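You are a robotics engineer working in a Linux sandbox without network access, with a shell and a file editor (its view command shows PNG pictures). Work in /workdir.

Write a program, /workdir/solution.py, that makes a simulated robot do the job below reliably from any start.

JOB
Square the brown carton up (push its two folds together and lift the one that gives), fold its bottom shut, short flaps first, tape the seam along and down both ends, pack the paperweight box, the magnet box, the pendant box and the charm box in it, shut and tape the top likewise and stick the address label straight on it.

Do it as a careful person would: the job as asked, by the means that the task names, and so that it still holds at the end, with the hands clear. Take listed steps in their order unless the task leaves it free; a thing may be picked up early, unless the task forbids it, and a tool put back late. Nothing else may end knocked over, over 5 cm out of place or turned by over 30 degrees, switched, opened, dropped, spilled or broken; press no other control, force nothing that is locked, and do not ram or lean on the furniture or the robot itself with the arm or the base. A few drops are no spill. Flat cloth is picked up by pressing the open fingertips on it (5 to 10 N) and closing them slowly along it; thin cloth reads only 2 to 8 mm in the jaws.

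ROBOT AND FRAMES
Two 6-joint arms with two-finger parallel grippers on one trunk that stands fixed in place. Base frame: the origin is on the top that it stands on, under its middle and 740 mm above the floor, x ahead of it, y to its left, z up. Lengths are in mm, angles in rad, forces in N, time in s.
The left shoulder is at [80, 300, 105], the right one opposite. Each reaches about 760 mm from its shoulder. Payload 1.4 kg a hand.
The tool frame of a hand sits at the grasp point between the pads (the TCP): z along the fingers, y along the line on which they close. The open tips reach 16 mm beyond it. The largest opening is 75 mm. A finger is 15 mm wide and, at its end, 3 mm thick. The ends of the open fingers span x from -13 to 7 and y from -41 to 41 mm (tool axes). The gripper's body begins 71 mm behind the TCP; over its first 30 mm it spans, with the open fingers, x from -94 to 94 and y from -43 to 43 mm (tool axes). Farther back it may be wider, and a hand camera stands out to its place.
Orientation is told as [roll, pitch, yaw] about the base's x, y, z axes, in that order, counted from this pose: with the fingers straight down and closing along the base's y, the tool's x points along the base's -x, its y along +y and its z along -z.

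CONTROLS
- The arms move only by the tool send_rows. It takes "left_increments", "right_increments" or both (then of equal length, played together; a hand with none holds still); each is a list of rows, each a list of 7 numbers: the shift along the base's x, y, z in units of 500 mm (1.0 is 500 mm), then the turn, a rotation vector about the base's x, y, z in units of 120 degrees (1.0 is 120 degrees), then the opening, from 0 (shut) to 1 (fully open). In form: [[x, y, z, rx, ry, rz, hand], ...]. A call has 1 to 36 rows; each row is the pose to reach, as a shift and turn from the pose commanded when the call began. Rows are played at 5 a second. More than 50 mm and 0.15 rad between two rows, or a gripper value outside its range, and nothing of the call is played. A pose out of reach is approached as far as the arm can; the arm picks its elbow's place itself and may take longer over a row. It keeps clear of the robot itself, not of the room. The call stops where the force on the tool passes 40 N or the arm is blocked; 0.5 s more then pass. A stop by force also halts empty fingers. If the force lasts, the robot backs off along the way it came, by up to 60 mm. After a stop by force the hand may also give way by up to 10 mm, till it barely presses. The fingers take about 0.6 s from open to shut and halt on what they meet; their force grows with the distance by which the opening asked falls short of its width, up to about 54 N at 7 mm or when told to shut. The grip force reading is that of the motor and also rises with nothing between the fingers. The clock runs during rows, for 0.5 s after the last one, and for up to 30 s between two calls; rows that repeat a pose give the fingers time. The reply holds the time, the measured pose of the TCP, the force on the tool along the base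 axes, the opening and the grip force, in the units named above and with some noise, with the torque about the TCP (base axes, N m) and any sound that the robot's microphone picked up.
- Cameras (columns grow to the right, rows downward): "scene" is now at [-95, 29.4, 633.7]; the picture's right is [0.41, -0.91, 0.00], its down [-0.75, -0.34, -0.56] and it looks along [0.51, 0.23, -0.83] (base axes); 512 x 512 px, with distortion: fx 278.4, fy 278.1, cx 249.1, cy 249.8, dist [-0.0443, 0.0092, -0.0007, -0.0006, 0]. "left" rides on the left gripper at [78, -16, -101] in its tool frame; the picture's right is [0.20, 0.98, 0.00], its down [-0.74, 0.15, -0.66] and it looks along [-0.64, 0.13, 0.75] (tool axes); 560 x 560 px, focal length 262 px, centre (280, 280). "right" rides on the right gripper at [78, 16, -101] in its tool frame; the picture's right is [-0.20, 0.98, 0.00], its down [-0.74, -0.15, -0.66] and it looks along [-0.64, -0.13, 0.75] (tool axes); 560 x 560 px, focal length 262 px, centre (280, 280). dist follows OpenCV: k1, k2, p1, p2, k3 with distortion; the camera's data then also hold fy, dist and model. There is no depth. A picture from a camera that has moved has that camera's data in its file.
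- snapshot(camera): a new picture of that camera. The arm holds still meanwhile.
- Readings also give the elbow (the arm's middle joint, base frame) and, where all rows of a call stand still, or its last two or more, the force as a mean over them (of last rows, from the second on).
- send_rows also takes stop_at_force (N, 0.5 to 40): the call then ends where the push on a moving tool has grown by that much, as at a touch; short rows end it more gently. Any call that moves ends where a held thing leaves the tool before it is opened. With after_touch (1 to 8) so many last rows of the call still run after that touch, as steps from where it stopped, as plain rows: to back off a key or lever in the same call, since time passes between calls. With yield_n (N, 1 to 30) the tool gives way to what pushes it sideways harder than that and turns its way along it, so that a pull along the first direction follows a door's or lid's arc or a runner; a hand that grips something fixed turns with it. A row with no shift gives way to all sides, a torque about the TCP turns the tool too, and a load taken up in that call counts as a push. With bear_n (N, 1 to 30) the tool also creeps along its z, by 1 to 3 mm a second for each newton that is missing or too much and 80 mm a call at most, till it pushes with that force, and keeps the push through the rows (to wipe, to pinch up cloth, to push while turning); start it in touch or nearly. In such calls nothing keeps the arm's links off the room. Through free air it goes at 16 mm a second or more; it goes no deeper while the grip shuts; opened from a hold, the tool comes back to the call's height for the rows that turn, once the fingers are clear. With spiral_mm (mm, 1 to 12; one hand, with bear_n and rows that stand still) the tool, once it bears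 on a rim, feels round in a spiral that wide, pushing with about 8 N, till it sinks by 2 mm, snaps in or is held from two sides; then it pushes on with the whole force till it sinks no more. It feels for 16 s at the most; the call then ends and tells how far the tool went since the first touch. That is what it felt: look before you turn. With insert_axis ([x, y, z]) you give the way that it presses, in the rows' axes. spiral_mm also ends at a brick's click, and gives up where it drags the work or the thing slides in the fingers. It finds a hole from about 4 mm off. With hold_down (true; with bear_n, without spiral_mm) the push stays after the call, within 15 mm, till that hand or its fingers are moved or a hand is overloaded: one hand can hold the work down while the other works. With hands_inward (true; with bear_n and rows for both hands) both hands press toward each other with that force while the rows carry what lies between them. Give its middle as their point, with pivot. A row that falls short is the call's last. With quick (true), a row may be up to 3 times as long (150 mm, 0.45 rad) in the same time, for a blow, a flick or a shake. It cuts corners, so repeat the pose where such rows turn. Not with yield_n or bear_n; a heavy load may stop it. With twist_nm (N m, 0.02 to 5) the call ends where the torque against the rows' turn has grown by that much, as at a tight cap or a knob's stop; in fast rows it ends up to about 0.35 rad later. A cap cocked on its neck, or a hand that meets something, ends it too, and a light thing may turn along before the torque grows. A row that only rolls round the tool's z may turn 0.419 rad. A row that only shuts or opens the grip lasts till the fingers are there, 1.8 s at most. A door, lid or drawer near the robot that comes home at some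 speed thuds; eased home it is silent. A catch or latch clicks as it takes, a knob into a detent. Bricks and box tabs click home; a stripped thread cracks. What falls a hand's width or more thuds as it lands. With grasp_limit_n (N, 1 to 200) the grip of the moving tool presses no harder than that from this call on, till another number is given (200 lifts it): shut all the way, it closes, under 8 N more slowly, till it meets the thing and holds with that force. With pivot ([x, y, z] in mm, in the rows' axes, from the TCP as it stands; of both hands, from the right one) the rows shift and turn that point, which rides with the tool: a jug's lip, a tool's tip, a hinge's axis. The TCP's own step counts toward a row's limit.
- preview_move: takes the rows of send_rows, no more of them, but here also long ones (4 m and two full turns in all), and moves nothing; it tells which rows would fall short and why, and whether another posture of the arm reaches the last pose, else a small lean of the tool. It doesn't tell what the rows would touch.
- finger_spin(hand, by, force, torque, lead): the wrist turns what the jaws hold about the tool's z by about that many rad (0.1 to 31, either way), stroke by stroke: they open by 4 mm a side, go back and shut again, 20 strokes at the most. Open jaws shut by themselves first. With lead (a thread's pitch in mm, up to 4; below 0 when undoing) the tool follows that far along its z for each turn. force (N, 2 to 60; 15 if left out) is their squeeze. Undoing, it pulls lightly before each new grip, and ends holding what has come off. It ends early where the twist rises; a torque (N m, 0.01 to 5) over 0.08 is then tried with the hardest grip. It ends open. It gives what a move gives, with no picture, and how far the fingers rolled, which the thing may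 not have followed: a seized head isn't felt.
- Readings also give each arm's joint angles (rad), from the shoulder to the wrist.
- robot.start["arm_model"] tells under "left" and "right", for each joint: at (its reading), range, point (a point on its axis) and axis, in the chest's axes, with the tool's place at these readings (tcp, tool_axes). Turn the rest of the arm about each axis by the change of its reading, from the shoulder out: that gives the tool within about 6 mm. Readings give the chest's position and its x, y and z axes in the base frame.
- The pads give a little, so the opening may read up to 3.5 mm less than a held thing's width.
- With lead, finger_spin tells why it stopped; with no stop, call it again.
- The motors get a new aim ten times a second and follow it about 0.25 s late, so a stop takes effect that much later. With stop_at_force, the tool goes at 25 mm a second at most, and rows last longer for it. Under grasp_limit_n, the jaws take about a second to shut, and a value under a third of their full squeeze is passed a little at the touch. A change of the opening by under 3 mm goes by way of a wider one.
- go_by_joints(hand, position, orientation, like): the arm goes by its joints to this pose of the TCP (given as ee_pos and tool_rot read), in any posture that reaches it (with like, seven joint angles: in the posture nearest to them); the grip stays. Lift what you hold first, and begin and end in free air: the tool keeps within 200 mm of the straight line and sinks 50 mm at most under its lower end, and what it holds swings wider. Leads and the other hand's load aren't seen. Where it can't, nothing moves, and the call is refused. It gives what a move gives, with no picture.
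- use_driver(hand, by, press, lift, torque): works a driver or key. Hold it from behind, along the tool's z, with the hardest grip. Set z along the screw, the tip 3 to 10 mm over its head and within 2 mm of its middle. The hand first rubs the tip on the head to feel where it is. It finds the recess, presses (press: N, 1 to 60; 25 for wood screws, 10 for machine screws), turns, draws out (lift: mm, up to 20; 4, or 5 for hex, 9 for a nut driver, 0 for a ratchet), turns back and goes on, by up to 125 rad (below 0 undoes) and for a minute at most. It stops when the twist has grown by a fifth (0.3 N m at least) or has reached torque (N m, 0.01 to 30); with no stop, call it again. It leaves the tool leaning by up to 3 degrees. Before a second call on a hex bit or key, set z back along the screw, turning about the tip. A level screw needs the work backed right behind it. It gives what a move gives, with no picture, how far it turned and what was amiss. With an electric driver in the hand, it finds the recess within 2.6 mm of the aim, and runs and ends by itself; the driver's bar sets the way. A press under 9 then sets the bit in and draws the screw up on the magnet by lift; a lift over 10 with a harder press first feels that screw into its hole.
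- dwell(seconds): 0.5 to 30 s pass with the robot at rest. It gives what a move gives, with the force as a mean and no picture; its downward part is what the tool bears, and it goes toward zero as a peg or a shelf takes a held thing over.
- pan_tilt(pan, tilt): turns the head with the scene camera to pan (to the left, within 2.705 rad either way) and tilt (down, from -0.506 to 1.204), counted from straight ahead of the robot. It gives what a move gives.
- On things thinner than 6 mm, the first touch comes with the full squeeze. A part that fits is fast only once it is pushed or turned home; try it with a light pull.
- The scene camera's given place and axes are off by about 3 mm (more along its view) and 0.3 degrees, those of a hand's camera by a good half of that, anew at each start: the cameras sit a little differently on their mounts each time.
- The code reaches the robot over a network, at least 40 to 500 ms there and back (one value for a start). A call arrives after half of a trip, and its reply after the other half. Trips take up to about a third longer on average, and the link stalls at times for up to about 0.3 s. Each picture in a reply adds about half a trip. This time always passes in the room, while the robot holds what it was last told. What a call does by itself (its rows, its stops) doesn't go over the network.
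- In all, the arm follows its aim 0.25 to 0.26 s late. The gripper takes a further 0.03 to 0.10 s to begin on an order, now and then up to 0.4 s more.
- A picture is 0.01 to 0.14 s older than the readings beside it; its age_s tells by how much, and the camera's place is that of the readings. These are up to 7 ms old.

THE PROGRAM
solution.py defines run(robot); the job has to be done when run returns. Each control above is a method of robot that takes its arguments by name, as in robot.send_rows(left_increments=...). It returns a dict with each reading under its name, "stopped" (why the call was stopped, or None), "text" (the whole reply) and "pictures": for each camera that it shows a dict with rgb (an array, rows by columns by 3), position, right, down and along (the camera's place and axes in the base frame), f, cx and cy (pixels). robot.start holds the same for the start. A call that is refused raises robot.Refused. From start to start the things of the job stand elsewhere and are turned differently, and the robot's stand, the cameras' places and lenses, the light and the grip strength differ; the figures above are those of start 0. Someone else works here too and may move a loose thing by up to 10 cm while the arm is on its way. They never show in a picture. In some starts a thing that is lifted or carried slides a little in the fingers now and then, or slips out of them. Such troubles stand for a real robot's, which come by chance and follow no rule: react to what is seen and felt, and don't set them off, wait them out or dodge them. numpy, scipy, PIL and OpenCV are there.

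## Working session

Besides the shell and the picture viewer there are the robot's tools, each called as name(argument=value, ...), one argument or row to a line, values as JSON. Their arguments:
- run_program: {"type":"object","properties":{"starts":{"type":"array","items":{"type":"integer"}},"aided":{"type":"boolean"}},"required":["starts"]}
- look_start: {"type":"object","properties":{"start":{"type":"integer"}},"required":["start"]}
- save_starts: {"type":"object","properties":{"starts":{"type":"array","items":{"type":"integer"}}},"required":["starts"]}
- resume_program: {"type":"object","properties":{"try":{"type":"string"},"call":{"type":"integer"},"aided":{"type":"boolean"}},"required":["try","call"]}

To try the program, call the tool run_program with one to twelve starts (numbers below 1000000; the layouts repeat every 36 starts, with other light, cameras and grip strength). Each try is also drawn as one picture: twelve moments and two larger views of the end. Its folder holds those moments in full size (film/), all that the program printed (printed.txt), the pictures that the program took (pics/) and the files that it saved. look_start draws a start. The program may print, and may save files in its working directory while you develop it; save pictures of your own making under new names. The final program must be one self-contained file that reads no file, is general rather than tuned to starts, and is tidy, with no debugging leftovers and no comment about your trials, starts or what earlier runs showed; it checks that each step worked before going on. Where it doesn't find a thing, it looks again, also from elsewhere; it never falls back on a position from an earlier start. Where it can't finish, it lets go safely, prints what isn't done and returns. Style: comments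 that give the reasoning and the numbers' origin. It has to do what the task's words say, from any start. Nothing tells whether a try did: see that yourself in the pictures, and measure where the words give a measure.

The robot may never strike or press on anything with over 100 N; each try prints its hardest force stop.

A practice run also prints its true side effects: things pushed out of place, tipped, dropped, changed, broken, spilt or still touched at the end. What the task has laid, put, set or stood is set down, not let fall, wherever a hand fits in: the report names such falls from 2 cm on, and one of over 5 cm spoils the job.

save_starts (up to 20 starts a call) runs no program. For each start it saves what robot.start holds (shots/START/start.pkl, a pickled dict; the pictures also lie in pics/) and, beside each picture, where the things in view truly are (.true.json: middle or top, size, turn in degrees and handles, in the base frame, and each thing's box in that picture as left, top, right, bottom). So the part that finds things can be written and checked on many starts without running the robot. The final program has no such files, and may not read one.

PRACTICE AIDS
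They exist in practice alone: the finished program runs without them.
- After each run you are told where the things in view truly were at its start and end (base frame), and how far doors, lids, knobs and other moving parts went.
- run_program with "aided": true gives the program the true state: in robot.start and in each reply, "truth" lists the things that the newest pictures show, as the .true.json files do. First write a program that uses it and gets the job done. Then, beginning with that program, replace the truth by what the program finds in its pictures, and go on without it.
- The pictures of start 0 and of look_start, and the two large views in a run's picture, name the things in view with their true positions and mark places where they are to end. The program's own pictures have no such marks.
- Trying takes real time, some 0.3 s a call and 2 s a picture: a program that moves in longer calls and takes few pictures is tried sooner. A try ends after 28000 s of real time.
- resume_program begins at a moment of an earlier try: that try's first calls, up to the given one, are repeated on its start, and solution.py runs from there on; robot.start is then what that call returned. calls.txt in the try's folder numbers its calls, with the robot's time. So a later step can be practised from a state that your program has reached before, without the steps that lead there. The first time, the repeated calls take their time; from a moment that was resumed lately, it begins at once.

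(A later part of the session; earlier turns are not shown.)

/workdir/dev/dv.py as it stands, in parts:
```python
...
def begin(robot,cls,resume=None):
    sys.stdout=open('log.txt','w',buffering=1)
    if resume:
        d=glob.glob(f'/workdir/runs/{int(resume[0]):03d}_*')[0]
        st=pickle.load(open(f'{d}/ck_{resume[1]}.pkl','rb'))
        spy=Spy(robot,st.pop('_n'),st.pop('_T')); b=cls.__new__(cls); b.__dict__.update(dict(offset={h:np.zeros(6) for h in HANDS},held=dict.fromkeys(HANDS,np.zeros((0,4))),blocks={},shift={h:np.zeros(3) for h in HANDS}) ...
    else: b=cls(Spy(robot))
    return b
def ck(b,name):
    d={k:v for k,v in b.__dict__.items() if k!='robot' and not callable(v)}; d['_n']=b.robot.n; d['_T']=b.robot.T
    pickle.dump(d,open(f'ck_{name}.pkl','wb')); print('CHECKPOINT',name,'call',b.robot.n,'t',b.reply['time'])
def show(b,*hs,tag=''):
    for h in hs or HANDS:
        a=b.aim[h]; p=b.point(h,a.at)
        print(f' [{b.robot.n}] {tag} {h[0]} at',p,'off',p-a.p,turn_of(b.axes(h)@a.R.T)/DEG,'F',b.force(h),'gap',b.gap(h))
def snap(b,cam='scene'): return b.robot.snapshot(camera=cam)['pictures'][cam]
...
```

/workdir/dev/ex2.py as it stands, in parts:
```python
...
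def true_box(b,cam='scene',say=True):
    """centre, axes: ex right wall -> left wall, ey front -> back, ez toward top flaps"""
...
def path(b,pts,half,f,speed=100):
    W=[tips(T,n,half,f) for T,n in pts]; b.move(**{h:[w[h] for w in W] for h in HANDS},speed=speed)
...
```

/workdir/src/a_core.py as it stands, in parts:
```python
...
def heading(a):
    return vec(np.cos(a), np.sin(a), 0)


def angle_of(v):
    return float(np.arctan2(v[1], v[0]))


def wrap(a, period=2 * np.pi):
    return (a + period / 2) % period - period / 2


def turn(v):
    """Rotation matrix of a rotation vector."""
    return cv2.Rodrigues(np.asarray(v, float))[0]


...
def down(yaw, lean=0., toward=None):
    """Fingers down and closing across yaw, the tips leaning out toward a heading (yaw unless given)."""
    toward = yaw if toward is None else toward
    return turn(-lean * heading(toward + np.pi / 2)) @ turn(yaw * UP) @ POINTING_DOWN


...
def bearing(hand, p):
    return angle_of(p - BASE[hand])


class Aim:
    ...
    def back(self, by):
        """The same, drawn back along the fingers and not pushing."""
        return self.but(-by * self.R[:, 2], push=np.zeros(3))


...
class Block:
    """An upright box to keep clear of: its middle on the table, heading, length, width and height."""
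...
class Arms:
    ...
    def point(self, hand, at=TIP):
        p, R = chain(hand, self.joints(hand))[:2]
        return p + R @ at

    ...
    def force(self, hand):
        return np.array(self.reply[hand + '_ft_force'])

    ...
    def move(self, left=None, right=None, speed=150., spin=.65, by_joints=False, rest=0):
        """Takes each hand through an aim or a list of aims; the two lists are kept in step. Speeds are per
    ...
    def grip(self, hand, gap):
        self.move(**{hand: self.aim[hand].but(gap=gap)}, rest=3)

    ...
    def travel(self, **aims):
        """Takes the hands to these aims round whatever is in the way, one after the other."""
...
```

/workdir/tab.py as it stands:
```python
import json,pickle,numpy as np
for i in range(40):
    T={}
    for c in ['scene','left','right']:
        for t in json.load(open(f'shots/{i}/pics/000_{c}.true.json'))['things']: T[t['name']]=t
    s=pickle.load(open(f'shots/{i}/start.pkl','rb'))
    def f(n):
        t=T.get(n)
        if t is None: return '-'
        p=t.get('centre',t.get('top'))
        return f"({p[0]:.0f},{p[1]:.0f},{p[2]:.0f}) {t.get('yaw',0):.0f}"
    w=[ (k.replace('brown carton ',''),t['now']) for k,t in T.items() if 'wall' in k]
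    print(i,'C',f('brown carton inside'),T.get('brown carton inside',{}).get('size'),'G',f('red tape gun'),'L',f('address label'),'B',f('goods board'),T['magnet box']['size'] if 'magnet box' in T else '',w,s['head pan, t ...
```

```bash
cd /workdir && cat dev/ex3.py dev/ex4.py dev/ex5.py dev/mock.py; echo ------; cat solution.py
```

```text
from ex2 import *
def upright(b,say=True):
    C,R=true_box(b,say=say); e=R[:,0]*np.sign(R[0,0]); a=angle_of(e); return vec(C[0],C[1],C[2]+50),a
def long_aim(h,C,a,phi,f=0,off=0,rho=50,along=0):
    e,n=heading(a),heading(a+np.pi/2); s=1 if h=='left' else -1; p=phi*DEG
    out=s*np.cos(p)*n+np.sin(p)*UP; P=C+s*71.5*n+rho*(-s*np.sin(p)*n+np.cos(p)*UP)+(3+off)*out+along*e
    inw=np.interp(phi,(0,90),(55,45))*DEG; fw=np.interp(phi,(0,90),(35,25) if h=='right' else (0,0))*DEG
    z=unit(-UP-s*n*np.tan(inw)+e*np.tan(fw)); return leaned(h,Aim(P,frame(z,-e),0,-f*out))
def longs2(b):
    C,a=upright(b); e,n=heading(a),heading(a+np.pi/2)
    H=Aim(C+54*e+11*n-20*UP,down(a+184*DEG,36.5*DEG,a-15*DEG),0,-3*UP)
    L=lambda *x,**k:long_aim('right',C,a,*x,**k)
    b.move(left=b.aim['left'].but(40*UP+40*Y),right=b.aim['right'].but(-20*Y))
    b.move(left=H.but(125*UP,push=0*X),right=L(0,0,25),by_joints=True); b.move(left=H,speed=80); rep(b); show(b)
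    b.move(right=[L(0),L(20,1.5),L(38,2)],speed=70); rep(b)
    b.move(left=[H.but(40*UP+10*n,push=0*X),H.but(130*UP+10*n,push=0*X)],right=[L(45,2),L(60,2.5)],speed=100); rep(b)
    b.move(right=[L(75,3),L(92,4)],speed=70); rep(b)
    M=lambda *x,**k:long_aim('left',C,a,*x,**k)
    b.move(left=M(0,0,35).but(50*UP),by_joints=True); b.move(left=M(0,0,25)); rep(b)
    b.move(left=[M(0),M(20,1.5),M(45,2),M(70,3),M(92,4)],speed=70); rep(b); show(b)
    b.move(left=[M(80),M(50,0,10),M(40,0,50)],right=[L(80),L(50,0,10),L(40,0,50)]); rep(b)
def holder(C,a,f=10,along=70): return Aim(C+along*heading(a)+2*UP,down(a+25*DEG,20*DEG),60,-f*UP)
def take_gun(b):
    g=b.robot.T['red tape gun']; A=gun_aim(g['centre'],g['yaw']*DEG)
    b.move(left=A.but(140*UP),by_joints=True,speed=200); snap(b); g=b.robot.T['red tape gun']; A=gun_aim(g['centre'],g['yaw']*DEG)
    b.move(left=A.but(60*UP)); b.move(left=A,speed=100); b.grip('left',0); show(b,'left')
    b.load['left']=(4.5,vec(45,0,0)); b.move(left=A.but(130*UP,gap=0))
ROLLER=vec(181,32,-2)
def gun_at(P,a,beta,f=0*X):
    s=heading(a); return Aim(P,frame(heading(a-np.pi/2),-(np.cos(beta*DEG)*s+np.sin(beta*DEG)*UP)),0,f,ROLLER)
def true_roller(b):
    g=b.robot.fresh.get('red tape gun'); print('   gun',g and {k:v for k,v in g.items() if k not in('name','box','size')}, [k for k in b.robot.fresh if 'tape' in k])
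OFF13={'left':vec(-.5,.8,0,-2.5,-.1,-1.7)*DEG,'right':vec(-.9,.4,.8,-1.8,0,-1.4)*DEG}
def cal13(b):
    for h in HANDS: b.set_offset(h,OFF13[h])
    b.blocks.update(feeder=Block((254,299),121*DEG,120,180,78),goods=Block((186,-572),-132*DEG,200,200,50),gun=Block((229,491),0,310,125,60))
def longs2(b):
    C,a=upright(b); e,n=heading(a),heading(a+np.pi/2); b.blocks['carton']=Block(C,a,207,147,C[2]+70)
    H=Aim(C+54*e+11*n-20*UP,down(a+184*DEG,36.5*DEG,a-15*DEG),0,-3*UP)
    L=lambda *x,**k:long_aim('right',C,a,*x,**k)
    b.travel(left=H.but(115*UP,push=0*X),right=L(0,0,25)); b.move(left=H,speed=80); rep(b); show(b); snap(b,'right')
    C,a=upright(b,False)
    b.move(right=[L(0),L(20,1.5)],speed=70); rep(b); show(b)
    b.move(right=[L(38,2)],speed=70); rep(b); show(b); snap(b,'right'); ck(b,'half')
    C,a=upright(b,False)
    b.move(left=[H.but(40*UP+10*n,push=0*X),H.but(130*UP+10*n,push=0*X)],right=[L(45,2),L(60,2.5)],speed=100); rep(b)
    b.move(right=[L(75,3),L(92,4)],speed=70); rep(b); C,a=upright(b,False)
    M=lambda *x,**k:long_aim('left',C,a,*x,**k)
    b.travel(left=M(0,0,25)); rep(b)
    b.move(left=[M(0),M(20,1.5),M(45,2),M(70,3),M(92,4)],speed=70); rep(b); show(b)
    b.move(left=[M(80),M(50,0,10),M(40,0,50)],right=[L(80),L(50,0,10),L(40,0,50)]); rep(b)
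def overfold(b,tops=(135,150,165,178)):
    C,R=true_box(b); n=R[:,0]*np.sign(R[1,0]); a=angle_of(n)-np.pi/2
    def at(phi,f=0,off=0):
        W={}; p=phi*DEG; rho=np.interp(phi,(0,90,150),(55,50,45))
        for h,s in zip(HANDS,(1,-1)):
            out=s*np.cos(p)*n+np.sin(p)*UP; P=C+s*101.5*n+47*UP+rho*(-s*np.sin(p)*n+np.cos(p)*UP)+(4+off)*out-(np.interp(phi,(0,90),(10,22)))*heading(a)
            inw=np.interp(phi,(0,90,135,170),(50,18,0,-10))*DEG; fw=np.interp(phi,(0,60,90,135),(35,20,8,0) if h=='right' else (0,0,0,0))*DEG
            z=unit(-UP-s*n*np.tan(inw)+heading(a)*np.tan(fw)); W[h]=Aim(P,frame(z,-heading(a)),0,-f*out)
        return W
    def go(*ws,**k): b.move(**{h:[w[h] for w in ws] for h in HANDS},**k)
    b.move(**at(0,0,22),by_joints=True); go(at(0,0),at(20,2),at(45,2.5),at(70,2.5),at(90,2.5),at(115,2.5),speed=70); rep(b)
    for t in tops:
        go(at(t,3),speed=70); rep(b); show(b); go(at(t-25),at(100),at(70),speed=70); true_box(b); go(at(100),at(t-15,2),speed=70)
    go(at(120),at(100),at(70),at(30,0,30)); rep(b)
def longs(b,top=95,f=3.5):
    C,a=upright(b); b.blocks['carton']=Block(C,a,207,147,C[2]+70)
    def at(*x,**k): return {h:long_aim(h,C,a,*x,**k) for h in HANDS}
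    def go(*ws,**k): b.move(**{h:[w[h] for w in ws] for h in HANDS},**k)
    b.move(left=b.aim['left'].but(40*UP)); b.travel(**at(0,0,30)); rep(b)
    go(at(0,0),at(15,f*.6),speed=70); rep(b); go(at(40,f*.8),speed=70); rep(b)
    go(at(70,f),at(top,f),speed=70); rep(b); show(b); ck(b,'pressed')
    go(at(85),at(60),speed=60); rep(b); go(at(30,0,30)); rep(b)
from ex3 import *
GUN_BALLS=np.array([(77,-26.5,0,56),(181,32,-2,27),(165,5,0,28),(140,-10,0,35),(-30,0,0,16),(-65,0,0,16),(-100,0,0,16)],float)
def press_more(b):
    C,a=upright(b)
    def at(*x,**k): return {h:long_aim(h,C,a,*x,**k) for h in HANDS}
    def go(*ws,**k): b.move(**{h:[w[h] for w in ws] for h in HANDS},**k)
    for f in (6,9): go(at(95,f,rho=52),speed=70); rep(b); show(b)
    go(at(85),at(60),speed=60); go(at(30,0,30)); rep(b)
def hold(b,f=12):
    C,a=upright(b); b.blocks['carton']=Block(C,a,207,147,C[2]+50); H=holder(C,a,f)
    b.move(left=b.aim['left'].but(40*UP+50*Y)); b.travel(right=H.but(75*UP,push=0*X)); b.move(right=H,speed=60); rep(b); show(b,'right'); snap(b,'right')
def take_gun(b):
    g=b.robot.T['red tape gun']; A=gun_aim(g['centre'],g['yaw']*DEG)
    b.travel(left=A.but(130*UP)); snap(b,'left'); g=b.robot.T['red tape gun']; A=gun_aim(g['centre'],g['yaw']*DEG); b.gun_home=A
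    b.move(left=A.but(60*UP)); b.move(left=A,speed=100); b.grip('left',0); show(b,'left')
    b.load['left']=(4.5,vec(45,0,0)); b.move(left=A.but(130*UP,gap=0)); b.held['left']=GUN_BALLS; b.blocks.pop('gun')
def recal(b):
    b.set_offset('left',vec(.2,1.1,-.6,-2.7,0,-1.4)*DEG,vec(-17,1.5,.3)); b.set_offset('right',vec(-.2,.7,0,-1.5,0,-1)*DEG,vec(-5.5,2,0))
def gun_at(P,a,beta,f=0*X,at=vec(169,33,-2)):
    s=heading(a); return Aim(P,frame(heading(a-np.pi/2),-(np.cos(beta*DEG)*s+np.sin(beta*DEG)*UP)),0,f,at)
def gun_rep(b,tag=''):
    C,R=true_box(b); snap(b,'left'); g=b.robot.T['red tape gun']; c=vec(*g['centre']); d=vec(*g['handles'][0])-c; beta=np.arctan2(d[2],d[0])+10.1*DEG
    P=c-141*vec(np.cos(beta),0,np.sin(beta))+50*vec(np.sin(beta),0,-np.cos(beta)); a=b.aim['left']
    print('   ',tag,'roller-C',(P-C).round(),'beta',round(beta/DEG),'tilt',g['tilt'],'model',(b.point('left',a.at)-C).round(),'off',(b.point('left',a.at)-a.p).round(),'F',b.force('left'),'Fr',b.force('right'),[k for k in b.robot.fresh if 'tape' in k and 'gun' not in k] or '')
def gun_at(P,a,beta,f=0*X,at=vec(181,32,-2)):
    s=heading(a); return Aim(P,frame(heading(a-np.pi/2),-(np.cos(beta*DEG)*s+np.sin(beta*DEG)*UP)),0,f,at)
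def gun_rep(b,tag=''):
    C,R=true_box(b); e=R[:,0]*np.sign(R[0,0]); n=np.cross(UP,e); snap(b,'left'); g=b.robot.T['red tape gun']; c=vec(*g['centre']); d=vec(*g['handles'][0])-c; beta=np.arctan2(d[2],d@e)+10.1*DEG
    P=c-141*(np.cos(beta)*e+np.sin(beta)*UP)+50*(np.sin(beta)*e-np.cos(beta)*UP)-141*(d@n)/94*n; a=b.aim['left']; M=np.column_stack([e,n,UP])
    print('   ',tag,'roller-C',((P-C)@M).round(),'beta',round(beta/DEG),'tilt',g['tilt'],'model',((b.point('left',a.at)-C)@M).round(),'off',((b.point('left',a.at)-a.p)@M).round(),'F',b.force('left'),'Fr',b.force('right'),[k for k in b.robot.fresh if 'tape' in k and 'gun' not in k] or '')
def yaw_by_flap(b,to,end):
    C,R=true_box(b); n=R[:,0]*np.sign(R[1,0]); a=angle_of(n)-np.pi/2; C=C*vec(1,1,0)
    def at(C,a,g): return Aim(C+71.5*heading(a)+212*UP,down(a-np.pi/2,50*DEG),g)
    b.move(right=b.aim['right'].but(-70*Y+20*UP),left=b.aim['left'].but(60*UP+30*Y))
    b.move(left=at(C,a,60).back(70),by_joints=True); b.move(left=at(C,a,60),speed=100); b.grip('left',0); show(b,'left')
    b.move(left=[at(C+t*(vec(*to,0)-C),a+t*(np.pi/2+end-a),0) for t in(.25,.5,.75,1)]); rep(b); show(b,'left')
    b.grip('left',50); b.move(left=b.aim['left'].back(70)); rep(b)
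def longs(b):
    C,a=upright(b); b.blocks['carton']=Block(C,a,207,147,C[2]+70)
    def at(*x,**k): return {h:long_aim(h,C,a,*x,**k) for h in HANDS}
    def go(*ws,**k): b.move(**{h:[w[h] for w in ws] for h in HANDS},**k)
    b.move(left=b.aim['left'].but(40*UP)); b.travel(**at(0,0,30))
    go(at(0,0),at(15,2),at(40,3),at(70,4.5),at(92,7,rho=52),speed=70); rep(b)
    go(at(85),at(60),at(30,0,30),speed=80); rep(b)
def tape1(b):
    C,a=upright(b); e,n=heading(a),heading(a+np.pi/2); C=C+2.5*UP; b.blocks['carton']=Block(C,a,207,147,C[2])
    G=lambda x,z,beta,f=0*X:gun_at(C+x*e+z*UP,a,beta,f)
    b.travel(left=G(-150,40,95)); b.move(left=G(-130,-55,100)); gun_rep(b)
    b.move(left=G(-116,-55,100,3*e),speed=50); gun_rep(b)
    b.move(left=G(-116,-5,100,3*e),speed=50); gun_rep(b)
    b.move(left=[G(-103.5-12.5*np.cos(t),12.5*np.sin(t),100,3*np.cos(t)*e-5*np.sin(t)*UP) for t in (.5,1,1.57)]+[G(-60,12.5,95,-7*UP)],speed=50); gun_rep(b)
    H=holder(C,a); b.move(right=[H.but(30*UP,push=0*X),H.but(70*UP-120*n,push=0*X)])
    b.move(left=G(50,12.5,50,-7*UP),speed=60); gun_rep(b)
    H=Aim(C-50*e-25*n,down(a+75*DEG,30*DEG),30,-12*UP)
    b.move(right=[H.but(50*UP-100*n,push=0*X),H.but(30*UP,push=0*X)],by_joints=True); b.move(right=H,speed=60); show(b,'right')
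    b.move(left=G(95,12.5,30,-6*UP),speed=50); gun_rep(b)
    b.move(left=[G(103.5+12.5*np.sin(t),12.5*np.cos(t),30-15*t/1.57,-4*(np.sin(t)*e+np.cos(t)*UP)) for t in (0,.5,1,1.57)],speed=40); gun_rep(b); ck(b,'corner')
    b.move(left=G(116,-55,12,-4*e),speed=40); gun_rep(b); ck(b,'down')
    return G,e
GUN_BALLS=np.array([(77+26*np.cos(t),-26+26*np.sin(t),0,33) for t in np.arange(8)*np.pi/4]+[(181,32,-12,16),(181,32,12,16),(168,5,-12,16),(168,5,12,16),(145,10,0,30),(-30,0,0,16),(-65,0,0,16),(-100,0,0,16)],float)
def holder(C,a,f=14,along=30,back=0): return Aim(C+along*heading(a)+2*UP,down(a+45*DEG,20*DEG),75,-f*UP-back*heading(a))
def heard(b): return 'rip' in b.reply['text']
def heard(b): return [l for l in b.reply['text'].split('\n') if l.startswith('heard')]
def tape2(b,rep=gun_rep):
    C,a=upright(b); e,n=heading(a),heading(a+np.pi/2); C=C+2.5*UP; M=np.column_stack([e,n,UP])
    G=lambda x,z,beta,f=0*X:gun_at(C+x*e+z*UP,a,beta,f)
    def now(): return ((b.point('left',b.aim['left'].at)-C)@M)[::2]
    b.move(left=G(-135,-50,100)); b.move(left=G(-116,-50,100,6*e),right=holder(C,a,back=2.5),speed=50,rest=3); xw=now()[0]
    b.move(left=G(xw,-12,100,5*e+3*UP),speed=50); print(heard(b),now()); xw=now()[0]; z=-12
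    while now()[0]<xw+5 and z<40:
        z+=6; b.move(left=G(xw,z,100,4.5*e+3*UP)); print('  up',z,now())
    x,z=now(); zt=z+12.5-np.sqrt(max(12.5**2-max(12.5-(x-xw),0)**2,0)); rep(b)
    b.move(left=[G(xw+15,zt,100,3*e-4*UP),G(xw+55,zt,95,3*e-7*UP)],right=holder(C,a),speed=50); zt=now()[1]; rep(b)
    H=holder(C,a); b.move(right=[H.but(30*UP,push=0*X),H.but(70*UP-130*n,push=0*X)])
    b.move(left=G(50,zt,50,2*e-7*UP),speed=60); rep(b)
    H=Aim(C-50*e-25*n,down(a+75*DEG,30*DEG),30,-12*UP)
    b.move(right=[H.but(50*UP-100*n,push=0*X),H.but(30*UP,push=0*X)],by_joints=True); b.move(right=H,speed=60); show(b,'right')
    x=90; b.move(left=G(x,now()[1],25,2*e-6*UP),speed=50); rep(b); zt=now()[1]
    while now()[1]>zt-5 and x<140:
        x+=6; b.move(left=G(x,zt,25,2*e-5*UP)); print('  out',x,now())
    x,z=now(); xf=x+12.5-np.sqrt(max(12.5**2-max(12.5-(zt-z),0)**2,0)); rep(b); ck(b,'corner')
    b.move(left=[G(xf,zt-15,20,-4*e-3*UP),G(xf,zt-68,12,-5*e-2*UP)],speed=45); rep(b); b.far=(C,a,now()[0],zt-68); ck(b,'down')
from ex4 import *
def clamp(T,a,phi,half,f,sl=None,gap=40,lift=0):
    e,n=heading(a),heading(a+np.pi/2); W={}; sl=(np.interp(phi,(35,90,150,215),(35,25,-5,-30)) if sl is None else sl)*DEG
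    for h,s in zip(HANDS,(1,-1)):
        R=turn(phi*DEG*n)@frame(-s*n*np.cos(sl)+e*np.sin(sl),e)
        W[h]=Aim(T+s*(half+7.5*abs(np.sin(sl)))*n,R,gap,-s*f*n+lift*UP)
    return W
def go(b,*ws,**k): b.move(**{h:[w[h] for w in ws] for h in HANDS},**k)
def flip(b,f=7,to=(315,-15,3)):
    C,R=true_box(b); a=angle_of(R[:,0]*np.sign(R[0,0])); b.blocks['carton']=Block(C,a,207,147,175); T=C-18*UP
    b.travel(**clamp(T,a,35,100,0)); go(b,clamp(T,a,35,74,2),speed=60); half=(b.point('left')-b.point('right'))@heading(a+np.pi/2)/2-4.3; print('half',half)
    go(b,clamp(T,a,35,half,f)); rep(b); show(b); M=vec(335,0,175)
    go(b,clamp(T+25*UP,a,35,half,f,lift=.6),clamp(M,0,35,half,f,lift=.6),speed=100); rep(b); show(b)
    for p in (80,125,170,215): go(b,clamp(M,0,p-22,half,f,lift=.6),clamp(M,0,p,half,f,lift=.6)); rep(b)
    show(b); a=to[2]*DEG; T=vec(*to[:2],70)
    go(b,clamp(T+25*UP,a,215,half,f,lift=.6),speed=100); rep(b); go(b,clamp(T-3*UP,a,215,half,f),speed=50); rep(b); show(b)
    go(b,clamp(T,a,215,half,0),clamp(T+15*UP,a,215,half+30,0),speed=80); true_box(b)
"""dry run of solution.py with a perfectly tracking robot and frozen truth: catches reach/syntax errors"""
import sys,os,re; sys.path.insert(0,'/workdir/dev')
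import dv; from dv import *
src=open('/workdir/solution.py').read()
class Fake:
    class Refused(Exception): pass
    def __init__(s):
        m=re.search(r"begin\(robot,\w+,\((\d+),'(\w+)'\)",src)
        st=pickle.load(open(glob.glob(f'/workdir/runs/{int(m[1]):03d}_*/ck_{m[2]}.pkl')[0],'rb'))
        s.r=dict(st['reply']); s.truth=list(st['_T'].values()); s.pose={h:chain(h,st['sent'][h]-st.get('offset',dict(left=0,right=0))[h])[:2] for h in HANDS}; s.start=s.rep()
    def rep(s,**k): return dict(s.r,text='',stopped=None,truth=s.truth,**k)
    def set(s,h,p,R): s.pose[h]=p,R; s.r[h+'_ee_pos']=list(p); s.r[h+'_tool_rot']=Rotation.from_matrix(R@POINTING_DOWN).as_euler('xyz')
    def send_rows(s,**k):
        for h in HANDS:
            if h+'_increments' in k:
                r=np.array(k[h+'_increments'][-1]); p,R=s.pose[h]; s.set(h,p+500*r[:3],turn(r[3:6]*120*DEG)@R); s.r[h+'_gripper_width']=75*r[6]; n=len(k[h+'_increments'])
        s.r['time']+=n/5+.8; return s.rep()
    def snapshot(s,camera): return s.rep(pictures={camera:None})
    def __getattr__(s,n): return lambda **k:s.rep()
if len(sys.argv)>1:
    import ex2; D=eval('dict('+sys.argv[1]+')')
    def tb(b,**k):
        v=D.get(sys._getframe(1).f_code.co_name,list(D.values())[0]); return vec(*v[:3]),frame(-UP if v[2]>100 else UP,heading(v[3]*DEG))
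    for m in list(sys.modules.values()):
        if getattr(m,'true_box',None): m.true_box=tb
os.makedirs('/tmp/mock',exist_ok=True); os.chdir('/tmp/mock'); g={}; exec(compile(src,'solution.py','exec'),g); g['run'](Fake())
sys.stdout=sys.__stdout__; t=open('log.txt').read(); i=t.find('Traceback'); print('MOCK',t[i:][-700:] if i>=0 else 'ok '+t[-150:])
------
import sys; sys.path.insert(0,'/workdir/dev')
from ex5 import *
@guard
def run(robot):
    b=begin(robot,Arms); T=b.robot.T
    f=T['label feeder']
    if f['centre'][1]<400:
        c=vec(*f['centre'][:2],25); u=heading(f['yaw']*DEG-np.pi/2)
        P=Aim(c-78*u,down(-80*DEG,5*DEG,0),0); b.move(left=P.but(100*UP),by_joints=True); b.move(left=P,speed=80); show(b,'left')
        for F in (2,5,8,12,18):
            b.move(left=P.but(18*u,push=F*u),speed=40); show(b,'left'); tr(b,'feeder')
            if norm(vec(*b.robot.T['label feeder']['centre'])-f['centre'])>5: break
        b.move(left=P,speed=40); b.move(left=P.but(110*UP))
    else:
        k=[k for k in T if 'board' in k][0]; print(T[k]); c=vec(*T[k]['centre'][:2],8); a=wrap(T[k]['yaw']*DEG,np.pi/2)
        P=Aim(c,down(a),75); b.move(right=P.but(100*UP),by_joints=True); snap(b,'right'); b.move(right=P,speed=60); show(b,'right')
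        for F in (4,8,14):
            b.move(right=P.but(push=-F*UP)); b.move(right=P.but(-40*Y,push=-F*UP),speed=40); show(b,'right'); tr(b,'board','box')
            P=P.but(p=vec(*b.point('right')[:2],8))
        b.move(right=P); b.move(right=P.but(100*UP))
```

```bash
cd /workdir && cat > solution.py <<'EOF'
import sys; sys.path.insert(0,'/workdir/dev')
from ex5 import *
@guard
def run(robot):
    b=begin(robot,Arms); T=b.robot.T
    k=[k for k in T if 'board' in k][0]; print(T[k]); c=vec(*T[k]['centre'][:2],8); a=wrap(T[k]['yaw']*DEG,np.pi/2)
    P=Aim(c,down(a),75); b.move(right=P.but(100*UP),by_joints=True); snap(b,'right'); b.move(right=P,speed=60); show(b,'right')
    for F in (4,8,14):
        b.move(right=P.but(push=-F*UP)); b.move(right=P.but(-40*Y,push=-F*UP),speed=40); show(b,'right'); tr(b,'board','box')
        P=P.but(p=vec(*b.point('right')[:2],8))
    b.move(right=P); b.move(right=P.but(100*UP))
EOF
python3 tab.py | head -50
```

```text
0 C (254,231,74) 99 [188.0, 128.0] G (175,523,29) 176 L (318,682,75) 81 B (248,-72,4) -163 [54.0, 54.0, 40.0] [('left wall', 2.0), ('back wall', 178.0)] [0.424, 0.972] [0.2, 0.1, 105.2] [-95.   29.4 633.7]
1 C (307,225,74) 119 [188.0, 128.0] G (254,518,29) -178 L (277,712,75) 128 B (277,-170,4) -107 [54.0, 54.0, 40.0] [('left wall', 2.0), ('back wall', 178.0)] [0.38, 1.15] [-0.1, -0.1, 105.2] [-104.7   22.1  622.1]
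2 C (346,175,74) 94 [188.0, 128.0] G (224,468,29) -176 L (319,660,75) 121 B (302,-94,4) 102 [54.0, 54.0, 40.0] [('back wall', 178.0), ('left wall', 2.0)] [0.398, 1.105] [0.1, 0.1, 104.9] [-102.1   24.3  624.9]
3 C (233,-157,74) -169 [188.0, 128.0] G (227,92,29) -177 L (239,286,75) 65 B (267,-506,4) -174 [54.0, 54.0, 40.0] [('back wall', 178.0)] [-0.236, 1.145] [0.0, -0.3, 105.1] [-101.8  -13.9  622.3]
4 C (272,210,74) 90 [188.0, 128.0] G (192,535,29) 180 L (258,675,75) 90 B (210,-145,4) -91 [54.0, 54.0, 40.0] [('back wall', 178.0), ('left wall', 2.0)] [0.387, 1.072] [-0.1, -0.2, 105.0] [-99.8  24.6 627. ]
5 C (269,225,74) 92 [188.0, 128.0] G (175,533,29) -179 L (282,682,75) 85 B (284,-1,4) 2 [54.0, 54.0, 40.0] [('back wall', 178.0), ('left wall', 2.0)] [0.443, 1.073] [0.1, -0.3, 104.9] [-101.4   27.9  626.9]
6 C (268,227,74) 97 [188.0, 128.0] G (174,530,29) -173 L (247,696,75) 72 B (262,-33,4) -23 [54.0, 54.0, 40.0] [('left wall', 2.0), ('back wall', 178.0)] [0.489, 0.904] [0.2, -0.2, 104.9] [-93.6  35.4 638.8]
7 C (297,210,74) 92 [188.0, 128.0] G (187,518,29) 175 L (243,685,75) 84 B (233,-108,4) 65 [54.0, 54.0, 40.0] [('back wall', 178.0), ('left wall', 2.0)] [0.433, 1.159] [0.1, 0.0, 105.1] [-106.5   24.8  621.5]
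8 C (293,163,74) 99 [188.0, 128.0] G (200,472,29) 176 L (308,623,75) 89 B (251,-95,4) 74 [54.0, 54.0, 40.0] [('back wall', 178.0), ('left wall', 2.0)] [0.342, 1.052] [-0.1, 0.0, 105.0] [-97.4  22.2 628.3]
9 C (279,205,74) 91 [188.0, 128.0] G (180,514,29) -178 L (266,705,75) 108 B (212,-32,4) 96 [54.0, 54.0, 40.0] [('back wall', 178.0), ('left wall', 2.0)] [0.473, 1.023] [0.1, -0.0, 104.8] [-99.2  31.1 630.3]
10 C (319,-189,74) 176 [188.0, 128.0] G (219,-23,29) 174 L (331,150,75) 105 B - [54.0, 54.0, 40.0] [('left wall', 2.0), ('back wall', 178.0)] [-0.445, 0.942] [-0.1, -0.1, 105.0] [-94.  -31.5 635.9]
11 C (244,206,74) 77 [188.0, 128.0] G (130,521,29) -178 L (237,704,75) 82 B (190,-58,4) 79 [54.0, 54.0, 40.0] [('back wall', 178.0), ('left wall', 2.0)] [0.557, 1.045] [0.1, 0.1, 105.0] [-103.3   35.3  628.7]
12 C (272,210,74) 90 [188.0, 128.0] G (192,535,29) 180 L (258,675,75) 90 B (253,-38,4) 79 [54.0, 54.0, 40.0] [('back wall', 178.0), ('left wall', 2.0)] [0.518, 1.101] [0.1, -0.0, 105.0] [-105.3   31.3  625. ]
13 C (292,-181,74) 98 [188.0, 128.0] G (208,115,29) -175 L (277,312,75) 121 B - [54.0, 54.0, 40.0] [('left wall', 2.0), ('back wall', 178.0)] [-0.262, 0.883] [0.0, 0.0, 104.9] [-86.2 -19.8 640.3]
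14 C (272,210,74) 90 [188.0, 128.0] G (192,535,29) 180 L (258,675,75) 90 B (176,-37,4) -179 [54.0, 54.0, 40.0] [('back wall', 178.0), ('left wall', 2.0)] [0.532, 1.077] [0.0, 0.0, 105.1] [-104.3   32.9  626.6]
15 C (279,216,74) 98 [188.0, 128.0] G (175,518,29) 175 L (256,685,75) 99 B (243,-76,4) -166 [54.0, 54.0, 40.0] [('back wall', 178.0), ('left wall', 2.0)] [0.496, 0.983] [-0.1, 0.1, 105.1] [-97.8  33.6 632.9]
16 C (302,-388,74) 87 [188.0, 128.0] G (242,-15,29) 180 L (308,125,75) 90 B - [54.0, 54.0, 40.0] [('back wall', 178.0), ('left wall', 2.0)] [-0.469, 1.093] [-0.0, 0.0, 104.7] [-103.2  -28.8  625.6]
17 C (384,217,74) 100 [188.0, 128.0] G (299,517,29) -176 L (298,688,75) 72 B (214,-33,4) -178 [54.0, 54.0, 40.0] [('back wall', 178.0), ('left wall', 2.0)] [0.463, 0.942] [-0.1, -0.0, 104.8] [-94.5  32.6 635.9]
18 C (290,201,74) 71 [188.0, 128.0] G - L (251,690,75) 100 B (244,-94,4) -68 [54.0, 54.0, 40.0] [('back wall', 178.0), ('left wall', 2.0)] [0.45, 0.923] [0.2, -0.0, 104.9] [-93.2  32.4 637.3]
19 C (284,143,74) 101 [188.0, 128.0] G (214,436,29) -178 L (242,586,75) 76 B (257,-150,4) 156 [54.0, 54.0, 40.0] [('back wall', 178.0), ('left wall', 2.0)] [0.401, 1.031] [-0.1, 0.1, 104.9] [-97.7  26.4 629.6]
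20 C (270,225,74) 106 [188.0, 128.0] G (224,533,29) -175 L (221,691,75) 85 B (191,-71,4) 105 [54.0, 54.0, 40.0] [('left wall', 2.0), ('back wall', 178.0)] [0.532, 1.121] [0.1, -0.0, 105.0] [-106.8   31.3  623.9]
21 C (317,215,74) 101 [188.0, 128.0] G (302,518,29) -177 L (346,689,75) 82 B (354,-43,4) -107 [54.0, 54.0, 40.0] [('back wall', 178.0), ('left wall', 2.0)] [0.396, 1.079] [-0.0, -0.1, 105.1] [-100.4   24.9  626.5]
22 C (282,-338,74) 82 [188.0, 128.0] G (225,-15,29) 180 L (324,129,75) 85 B - [54.0, 54.0, 40.0] [('back wall', 178.0), ('left wall', 2.0)] [-0.49, 0.848] [-0.1, -0.0, 105.0] [-91.  -36.9 643. ]
23 C (305,196,74) 76 [188.0, 128.0] G (169,523,29) -180 L (306,704,75) 101 B (230,-54,4) -173 [54.0, 54.0, 40.0] [('back wall', 178.0), ('left wall', 2.0)] [0.482, 0.915] [0.1, -0.1, 104.9] [-93.9  34.7 637.9]
24 C (271,214,74) 102 [188.0, 128.0] G (194,521,29) -168 L (302,705,75) 84 B (229,-134,4) -167 [54.0, 54.0, 40.0] [('left wall', 2.0), ('back wall', 178.0)] [0.41, 1.131] [0.1, 0.1, 105.0] [-104.1   24.3  623.2]
25 C (264,166,74) 98 [188.0, 128.0] G (189,509,29) -178 L (274,691,75) 99 B (207,-115,4) -172 [54.0, 54.0, 40.0] [('back wall', 178.0), ('left wall', 2.0)] [0.401, 0.979] [0.0, 0.1, 105.1] [-94.7  27.8 633.2]
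26 C (272,210,74) 90 [188.0, 128.0] G (192,535,29) 180 L (258,675,75) 90 B (263,-83,4) 73 [54.0, 54.0, 40.0] [('back wall', 178.0), ('left wall', 2.0)] [0.457, 1.004] [0.0, -0.1, 105.1] [-97.7  30.7 631.6]
27 C (248,231,74) 92 [188.0, 128.0] G (165,537,29) -179 L (312,691,75) 94 B (182,-68,4) -2 [54.0, 54.0, 40.0] [('back wall', 178.0), ('left wall', 2.0)] [0.48, 1.079] [0.1, 0.0, 105.2] [-102.8   29.8  626.5]
28 C (235,188,74) 103 [188.0, 128.0] G (152,472,29) 177 L (230,631,75) 58 B (249,-68,4) -90 [54.0, 54.0, 40.0] [('back wall', 178.0), ('left wall', 2.0)] [0.466, 1.026] [0.0, 0.0, 105.1] [-99.3  30.5 630. ]
29 C (322,-340,74) 90 [188.0, 128.0] G (242,-15,29) 180 L (308,125,75) 90 B - [54.0, 54.0, 40.0] [('left wall', 2.0), ('back wall', 178.0)] [-0.428, 0.892] [-0.2, 0.0, 105.0] [-90.8 -31.5 639.6]
30 C (284,191,74) 74 [188.0, 128.0] G (209,521,29) 174 L (197,679,75) 89 B (244,-59,4) -115 [54.0, 54.0, 40.0] [('back wall', 178.0), ('left wall', 2.0)] [0.464, 0.993] [-0.0, -0.0, 105.0] [-97.3  31.3 632.3]
31 C (241,210,74) 91 [188.0, 128.0] G (191,519,29) -177 L (219,705,75) 93 B (260,-116,4) -53 [54.0, 54.0, 40.0] [('back wall', 178.0), ('left wall', 2.0)] [0.469, 1.079] [-0.0, 0.1, 105.2] [-102.2   29.3  626. ]
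32 C (273,-322,74) 129 [188.0, 128.0] G (254,-20,29) -175 L (324,153,75) 90 B - [54.0, 54.0, 40.0] [('left wall', 2.0), ('back wall', 178.0)] [-0.449, 0.976] [0.1, -0.0, 105.1] [-95.9 -30.8 633.4]
33 C (242,202,74) 92 [188.0, 128.0] G (188,516,29) 171 L (209,712,75) 109 B (229,-85,4) -157 [54.0, 54.0, 40.0] [('back wall', 178.0), ('left wall', 2.0)] [0.51, 1.11] [-0.1, 0.1, 105.0] [-105.5   30.5  624.5]
34 C (252,348,74) 173 [188.0, 128.0] G (212,504,29) 179 L (231,680,75) 75 B (252,-120,4) -159 [54.0, 54.0, 40.0] [('left wall', 2.0), ('back wall', 178.0)] [0.394, 0.979] [-0.1, -0.0, 104.9] [-94.5  27.4 633.3]
35 C (304,192,74) 76 [188.0, 128.0] G (192,520,29) -175 L (250,705,75) 101 B (234,-76,4) 146 [54.0, 54.0, 40.0] [('back wall', 178.0), ('left wall', 2.0)] [0.466, 0.92] [-0.0, -0.1, 104.9] [-93.5  33.5 637.6]
36 C (254,231,74) 99 [188.0, 128.0] G (175,523,29) 176 L (318,682,75) 81 B (248,-72,4) -163 [54.0, 54.0, 40.0] [('left wall', 2.0), ('back wall', 178.0)] [0.452, 1.035] [0.1, 0.1, 105.0] [-99.3  29.4 629.3]
37 C (307,225,74) 119 [188.0, 128.0] G (254,518,29) -178 L (277,712,75) 128 B (277,-170,4) -107 [54.0, 54.0, 40.0] [('left wall', 2.0), ('back wall', 178.0)] [0.36, 0.927] [-0.1, -0.0, 105.0] [-90.7  26.1 637. ]
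38 C (346,175,74) 94 [188.0, 128.0] G (224,468,29) -176 L (319,660,75) 121 B (302,-94,4) 102 [54.0, 54.0, 40.0] [('back wall', 178.0), ('left wall', 2.0)] [0.396, 0.848] [-0.0, 0.2, 105.0] [-87.8  30.1 643. ]
39 C (233,-157,74) -169 [188.0, 128.0] G (227,92,29) -177 L (239,286,75) 65 B (267,-506,4) -174 [54.0, 54.0, 40.0] [('back wall', 178.0)] [-0.208, 1.093] [-0.1, -0.2, 105.0] [-97.8 -13.2 625.6]
```

run_program(
  starts=[0],
  aided=true,
)

```text
start 0: the program ran to its end; ended at 17 s after 14 calls; force stops 0; side effects: order goods was pushed out of place; picture: runs/069_start0/film.png
truly, at the start (base frame, mm): paperweight box middle [282.0, -10.0, 28.0], turned -160.0 degrees; brown carton inside top [254.0, 231.0, 74.0], turned 99.0 degrees; magnet box middle [186.0, -39.0, 28.0], turned -168.0 degrees; pendant box middle [310.0, -106.0, 28.0], turned -165.0 degrees; charm box middle [214.0, -135.0, 28.0], turned -157.0 degrees; address label middle [318.0, 682.0, 75.0], turned 81.0 degrees; brown carton front bottom flap middle [295.0, 237.0, 2.0], turned to 0.0 degrees (shut 90.0, open 0.0); brown carton left bottom flap middle [296.0, 207.0, 8.0], turned to 0.0 degrees (shut 90.0, open 0.0); brown carton back bottom flap middle [274.0, 375.0, 11.0], turned to 0.0 degrees (shut 90.0, open 0.0); brown carton left wall middle [214.0, 194.0, 8.0], turned to 2.0 degrees (shut 90.0, open 0.0); brown carton back wall middle [189.0, 362.0, 11.0], turned to 178.0 degrees (shut 90.0, open 0.0); goods board middle [248.0, -72.0, 4.0], turned -163.0 degrees; brown carton left top flap middle [133.0, 182.0, 8.0], turned to 0.0 degrees (shut 90.0, open 0.0); brown carton front top flap middle [124.0, 211.0, 2.0], turned to 0.0 degrees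 (shut 90.0, open 0.0); brown carton back top flap middle [103.0, 349.0, 11.0], turned to 0.0 degrees (shut 90.0, open 0.0); red tape gun middle [175.0, 523.0, 29.0], turned 176.0 degrees
truly, at the end (base frame, mm): paperweight box middle [291.0, -67.0, 28.0], turned -160.0 degrees; brown carton inside top [254.0, 231.0, 74.0], turned 99.0 degrees; magnet box middle [195.0, -96.0, 28.0], turned -168.0 degrees; pendant box middle [327.0, -165.0, 28.0], turned -163.0 degrees; charm box middle [223.0, -192.0, 28.0], turned -158.0 degrees; address label middle [318.0, 682.0, 75.0], turned 81.0 degrees; goods board middle [257.0, -129.0, 4.0], turned -163.0 degrees; brown carton front bottom flap middle [295.0, 237.0, 2.0], turned to 0.0 degrees (shut 90.0, open 0.0); brown carton left bottom flap middle [296.0, 207.0, 8.0], turned to 0.0 degrees (shut 90.0, open 0.0); brown carton back bottom flap middle [274.0, 375.0, 11.0], turned to 0.0 degrees (shut 90.0, open 0.0); brown carton left wall middle [214.0, 194.0, 8.0], turned to 2.0 degrees (shut 90.0, open 0.0); brown carton back wall middle [189.0, 362.0, 11.0], turned to 178.0 degrees (shut 90.0, open 0.0); brown carton left top flap middle [133.0, 182.0, 8.0], turned to 0.0 degrees (shut 90.0, open 0.0); brown carton front top flap middle [124.0, 211.0, 2.0], turned to 0.0 degrees (shut 90.0, open 0.0); brown carton back top flap middle [103.0, 349.0, 11.0], turned to 0.0 degrees (shut 90.0, open 0.0); red tape gun middle [175.0, 523.0, 29.0], turned 176.0 degrees
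truly, parts that move: brown carton front bottom flap turns from 90 (shut) to 0 (open) degrees: 0 at the start, 0 to 0 on the way, 0 at the end; brown carton left bottom flap turns from 90 (shut) to 0 (open) degrees: 0 at the start, 0 to 0 on the way, 0 at the end; brown carton back bottom flap turns from 90 (shut) to 0 (open) degrees: 0 at the start, 0 to 0 on the way, 0 at the end; brown carton left wall turns from 90 (shut) to 0 (open) degrees: 2 at the start, 2 to 2 on the way, 2 at the end; brown carton back wall turns from 90 (shut) to 0 (open) degrees: 178 at the start, 178 to 178 on the way, 178 at the end; brown carton left top flap turns from 90 (shut) to 0 (open) degrees: 0 at the start, 0 to 0 on the way, 0 at the end; brown carton front top flap turns from 90 (shut) to 0 (open) degrees: 0 at the start, 0 to 0 on the way, 0 at the end; brown carton back top flap turns from 90 (shut) to 0 (open) degrees: 0 at the start, 0 to 0 on the way, 0 at the end
```

```bash
cd /workdir && cat runs/069*/log.txt | cut -c1-200
```

```text
{'name': 'goods board', 'centre': [248.0, -72.0, 4.0], 'size': [200.0, 200.0, 8.0], 'yaw': -163.0, 'tilt': 0, 'foot_top_z': [0.0, 8.0]}
 [3]  r at [249.3 -71.3  30.3] off [ 1.3  0.7 22.3] [ 0.7 -0.4  0.1] F [ 2.1  2.7 14.4] gap 74.9
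 [5]  r at [ 243.3 -106.7    8.1] off [-4.7  5.3  0.1] [0.5 1.1 0.4] F [0.2 4.3 4.9] gap 74.7
    paperweight box {'centre': [283.0, -12.0, 28.0], 'yaw': -160.0, 'tilt': 0, 'foot_top_z': [8.0, 48.0]}
    magnet box {'centre': [187.0, -40.0, 28.0], 'yaw': -168.0, 'tilt': 0, 'foot_top_z': [8.0, 48.0]}
    pendant box {'centre': [318.0, -109.0, 28.0], 'yaw': -163.0, 'tilt': 0, 'foot_top_z': [8.0, 48.0]}
    charm box {'centre': [215.0, -135.0, 28.0], 'yaw': -157.0, 'tilt': 0, 'foot_top_z': [8.0, 48.0]}
    goods board {'centre': [249.0, -73.0, 4.0], 'yaw': -163.0, 'tilt': 0, 'foot_top_z': [0.0, 8.0]}
 [8]  r at [ 247.4 -135.4    8.2] off [ 4.1 11.3  0.2] [ 1.6 -0.8 -0.1] F [1.4 4.7 9.9] gap 74.8
    paperweight box {'centre': [286.0, -39.0, 28.0], 'yaw': -160.0, 'tilt': 0, 'foot_top_z': [8.0, 48.0]}
    magnet box {'centre': [190.0, -68.0, 28.0], 'yaw': -168.0, 'tilt': 0, 'foot_top_z': [8.0, 48.0]}
    pendant box {'centre': [322.0, -137.0, 28.0], 'yaw': -163.0, 'tilt': 0, 'foot_top_z': [8.0, 48.0]}
    charm box {'centre': [219.0, -164.0, 28.0], 'yaw': -157.0, 'tilt': 0, 'foot_top_z': [8.0, 48.0]}
    goods board {'centre': [252.0, -101.0, 4.0], 'yaw': -163.0, 'tilt': 0, 'foot_top_z': [0.0, 8.0]}
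 [11]  r at [ 252.7 -163.3    7.5] off [ 5.3 12.  -0.5] [ 1.4 -0.9 -0.3] F [ 0.2  5.8 13.8] gap 74.6
    paperweight box {'centre': [291.0, -67.0, 28.0], 'yaw': -160.0, 'tilt': 0, 'foot_top_z': [8.0, 48.0]}
    magnet box {'centre': [195.0, -96.0, 28.0], 'yaw': -168.0, 'tilt': 0, 'foot_top_z': [8.0, 48.0]}
    pendant box {'centre': [327.0, -165.0, 28.0], 'yaw': -163.0, 'tilt': 0, 'foot_top_z': [8.0, 48.0]}
    charm box {'centre': [224.0, -192.0, 28.0], 'yaw': -157.0, 'tilt': 0, 'foot_top_z': [8.0, 48.0]}
    goods board {'centre': [257.0, -129.0, 4.0], 'yaw': -163.0, 'tilt': 0, 'foot_top_z': [0.0, 8.0]}
```

View /workdir/runs/069_start0/film.png

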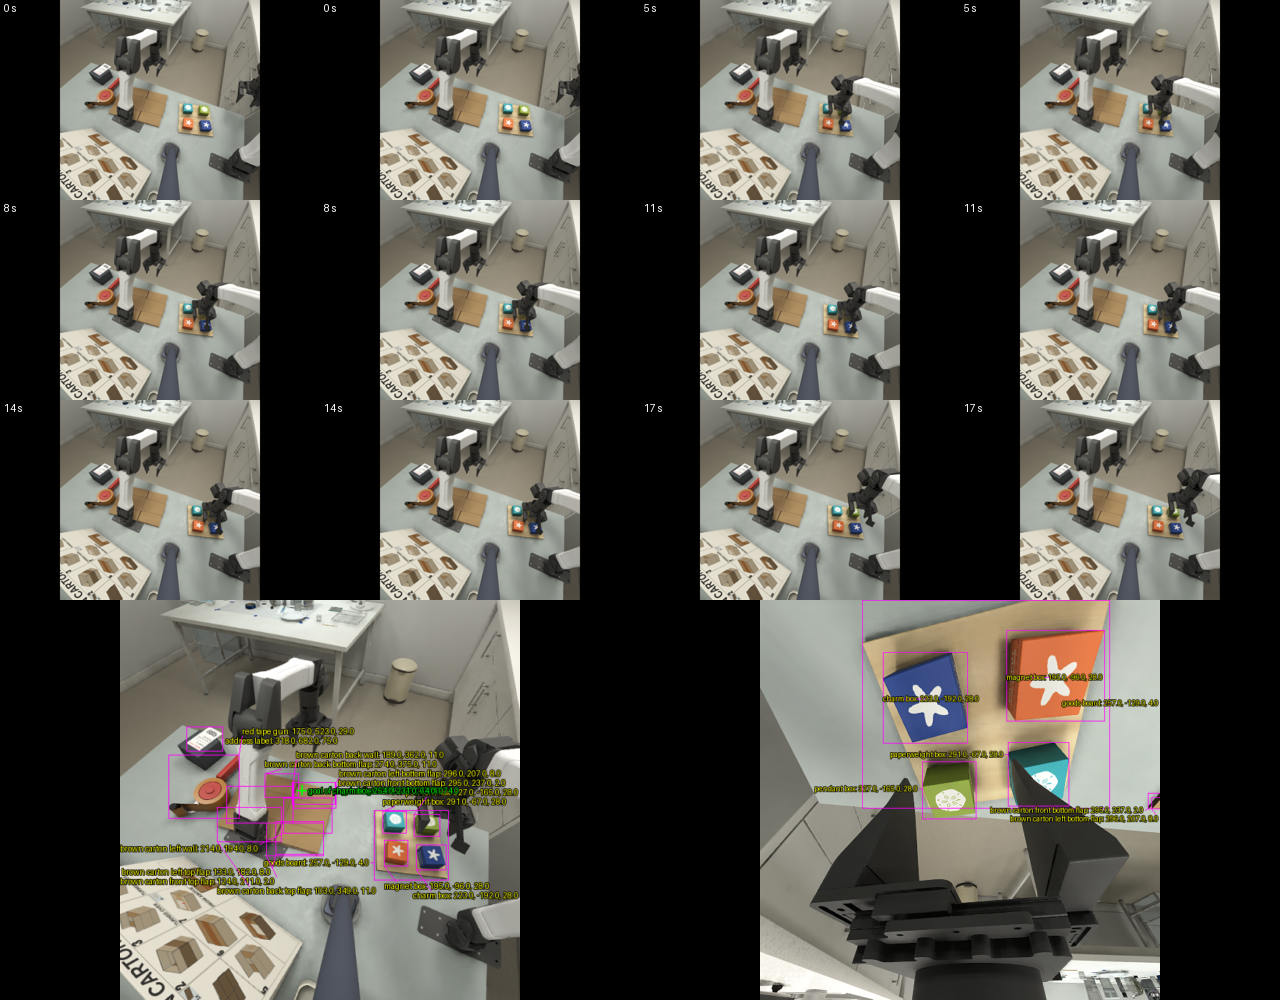

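```bash
cd /workdir && cat > dev/ex6.py <<'EOF'
from ex5 import *
def box(b,say=True):
    C,R=true_box(b,say=say); a=angle_of(R[:,0]); a=wrap(a-.8,np.pi)+.8; return vec(C[0],C[1],C[2]+50),a
def swing(b,to,a1,lean=0):
    """right hand pinches the long flap on the right/far side and turns the carton"""
    C,a=box(b); b.blocks['carton']=Block(C,a,207,147,C[2]+72)
    def at(t,g):
        aa=a+t*(a1-a); return Aim(C+t*(vec(*to,C[2])-C)+71.5*heading(aa-np.pi/2)+40*UP,down(aa,lean*DEG),g)
    b.travel(right=at(0,60).back(65)); b.move(right=at(0,60),speed=100); b.grip('right',0); show(b,'right')
    b.move(right=[at(t,0) for t in(.25,.5,.75,1)]); box(b); show(b,'right')
    b.grip('right',40); b.move(right=b.aim['right'].back(65)); box(b)
NAMES=('paperweight box','magnet box','pendant box','charm box')
def pick(b,name,deep=13,off=8):
    def aim():
        g=b.robot.T[name]; c=vec(*g['centre']); be=bearing('right',c); yaw=be+wrap(g['yaw']*DEG-be,np.pi/2)
        return Aim(c+(20-deep)*UP-off*heading(yaw),down(yaw),75)
    b.travel(right=aim().but(90*UP)); snap(b,'right'); A=aim(); b.move(right=A.but(25*UP)); b.move(right=A,speed=60,rest=1); show(b,'right')
    b.move(right=A.but(A.p-b.point('right')),rest=1); show(b,'right'); b.grip('right',0); show(b,'right')
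    b.move(right=b.aim['right'].but(90*UP)); b.held['right']=np.array([(-off+x,y,24,22) for x in(-13,13) for y in(-13,13)],float); show(b,'right')
def where(b,name,C,a):
    snap(b,'right'); g=b.robot.fresh.get(name)
    if g: print('    ',name,'in box',((vec(*g['centre'])-C*vec(1,1,0))@turn(a*UP)).round(),'yaw',round(wrap(g['yaw']*DEG-a,np.pi/2)/DEG),'tilt',g['tilt'],'tip',((b.point('right')-C*vec(1,1,0))@turn(a*UP)).round(),'F',b.force('right'))
def put(b,name,s,x0,x1,z=45):
    C,a=box(b); e,n=heading(a),heading(a+np.pi/2); b.blocks['carton']=Block(C,a,207,147,C[2]+72)
    def at(x,y,z,g=0): return Aim(C*vec(1,1,0)+x*e+s*y*n+z*UP,down(a-s*np.pi/2),g)
    b.travel(right=at(x0*.5,30,225)); b.move(right=[at(x0*.5,34,160),at(x0,40,110)],speed=100); where(b,name,C,a)
    b.move(right=[at(x0,46,85),at(x0,46,z)],speed=60,rest=1); where(b,name,C,a)
    if x1!=x0: b.move(right=at(x1,46,z),speed=50,rest=1); where(b,name,C,a)
    b.grip('right',62); where(b,name,C,a); b.held['right']=np.zeros((0,4))
    b.move(right=[at(x1,44,90,62),at(x1*.5,38,150,50),at(0,30,205,50)],speed=100); where(b,name,C,a)
EOF
cat > solution.py <<'EOF'
import sys; sys.path.insert(0,'/workdir/dev')
from ex6 import *
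@guard
def run(robot):
    b=begin(robot,Arms,(61,'flipped')); T=b.robot.T
    show(b); print(b.blocks.keys())
    b.move(left=b.aim['left'].but(120*UP+40*Y),right=b.aim['right'].but(60*UP-40*Y)); b.travel(left=Aim([330,330,220],down(-.2,.5),40))
    swing(b,(300,-20),58*DEG); ck(b,'swung')
    for name,s,x0,x1 in zip(NAMES,(1,1,-1,-1),(25,-42,25,-42),(25,-5,25,-5)):
        pick(b,name); put(b,name,s,x0,x1)
    C,a=box(b)
    for name in NAMES: where(b,name,C,a)
    ck(b,'packed')
EOF
python3 dev/mock.py "swing=(316,-15,52,2),put=(300,-20,52,58)" 2>&1 | tail -5; grep -n "flipped" runs/061*/log.txt
```

```text
                                         ~~~~~~~~~~~~^^^^^^^^^^^
  File "/workdir/src/a_core.py", line 218, in command
    raise Trouble(f'the {hand} hand cannot reach {aim.p.round()} {q.round(2)}')
dv.Trouble: the right hand cannot reach [327.  15. 225.] [0.8 0.2 1.2 1.4 0.  2.3]

30:CHECKPOINT flipped call 225 t 305.1
```

```bash
cd /workdir && python3 dev/mock.py "box=(300,-20,52,58)" 2>&1 | tail -3
```

```text
     charm box in box [-587. -237.   28.] yaw -4 tilt 0 tip [ -0. -30. 205.] F [-0.8  2.  -2.7]
CHECKPOINT packed call 305 t 428.30000000000024
```

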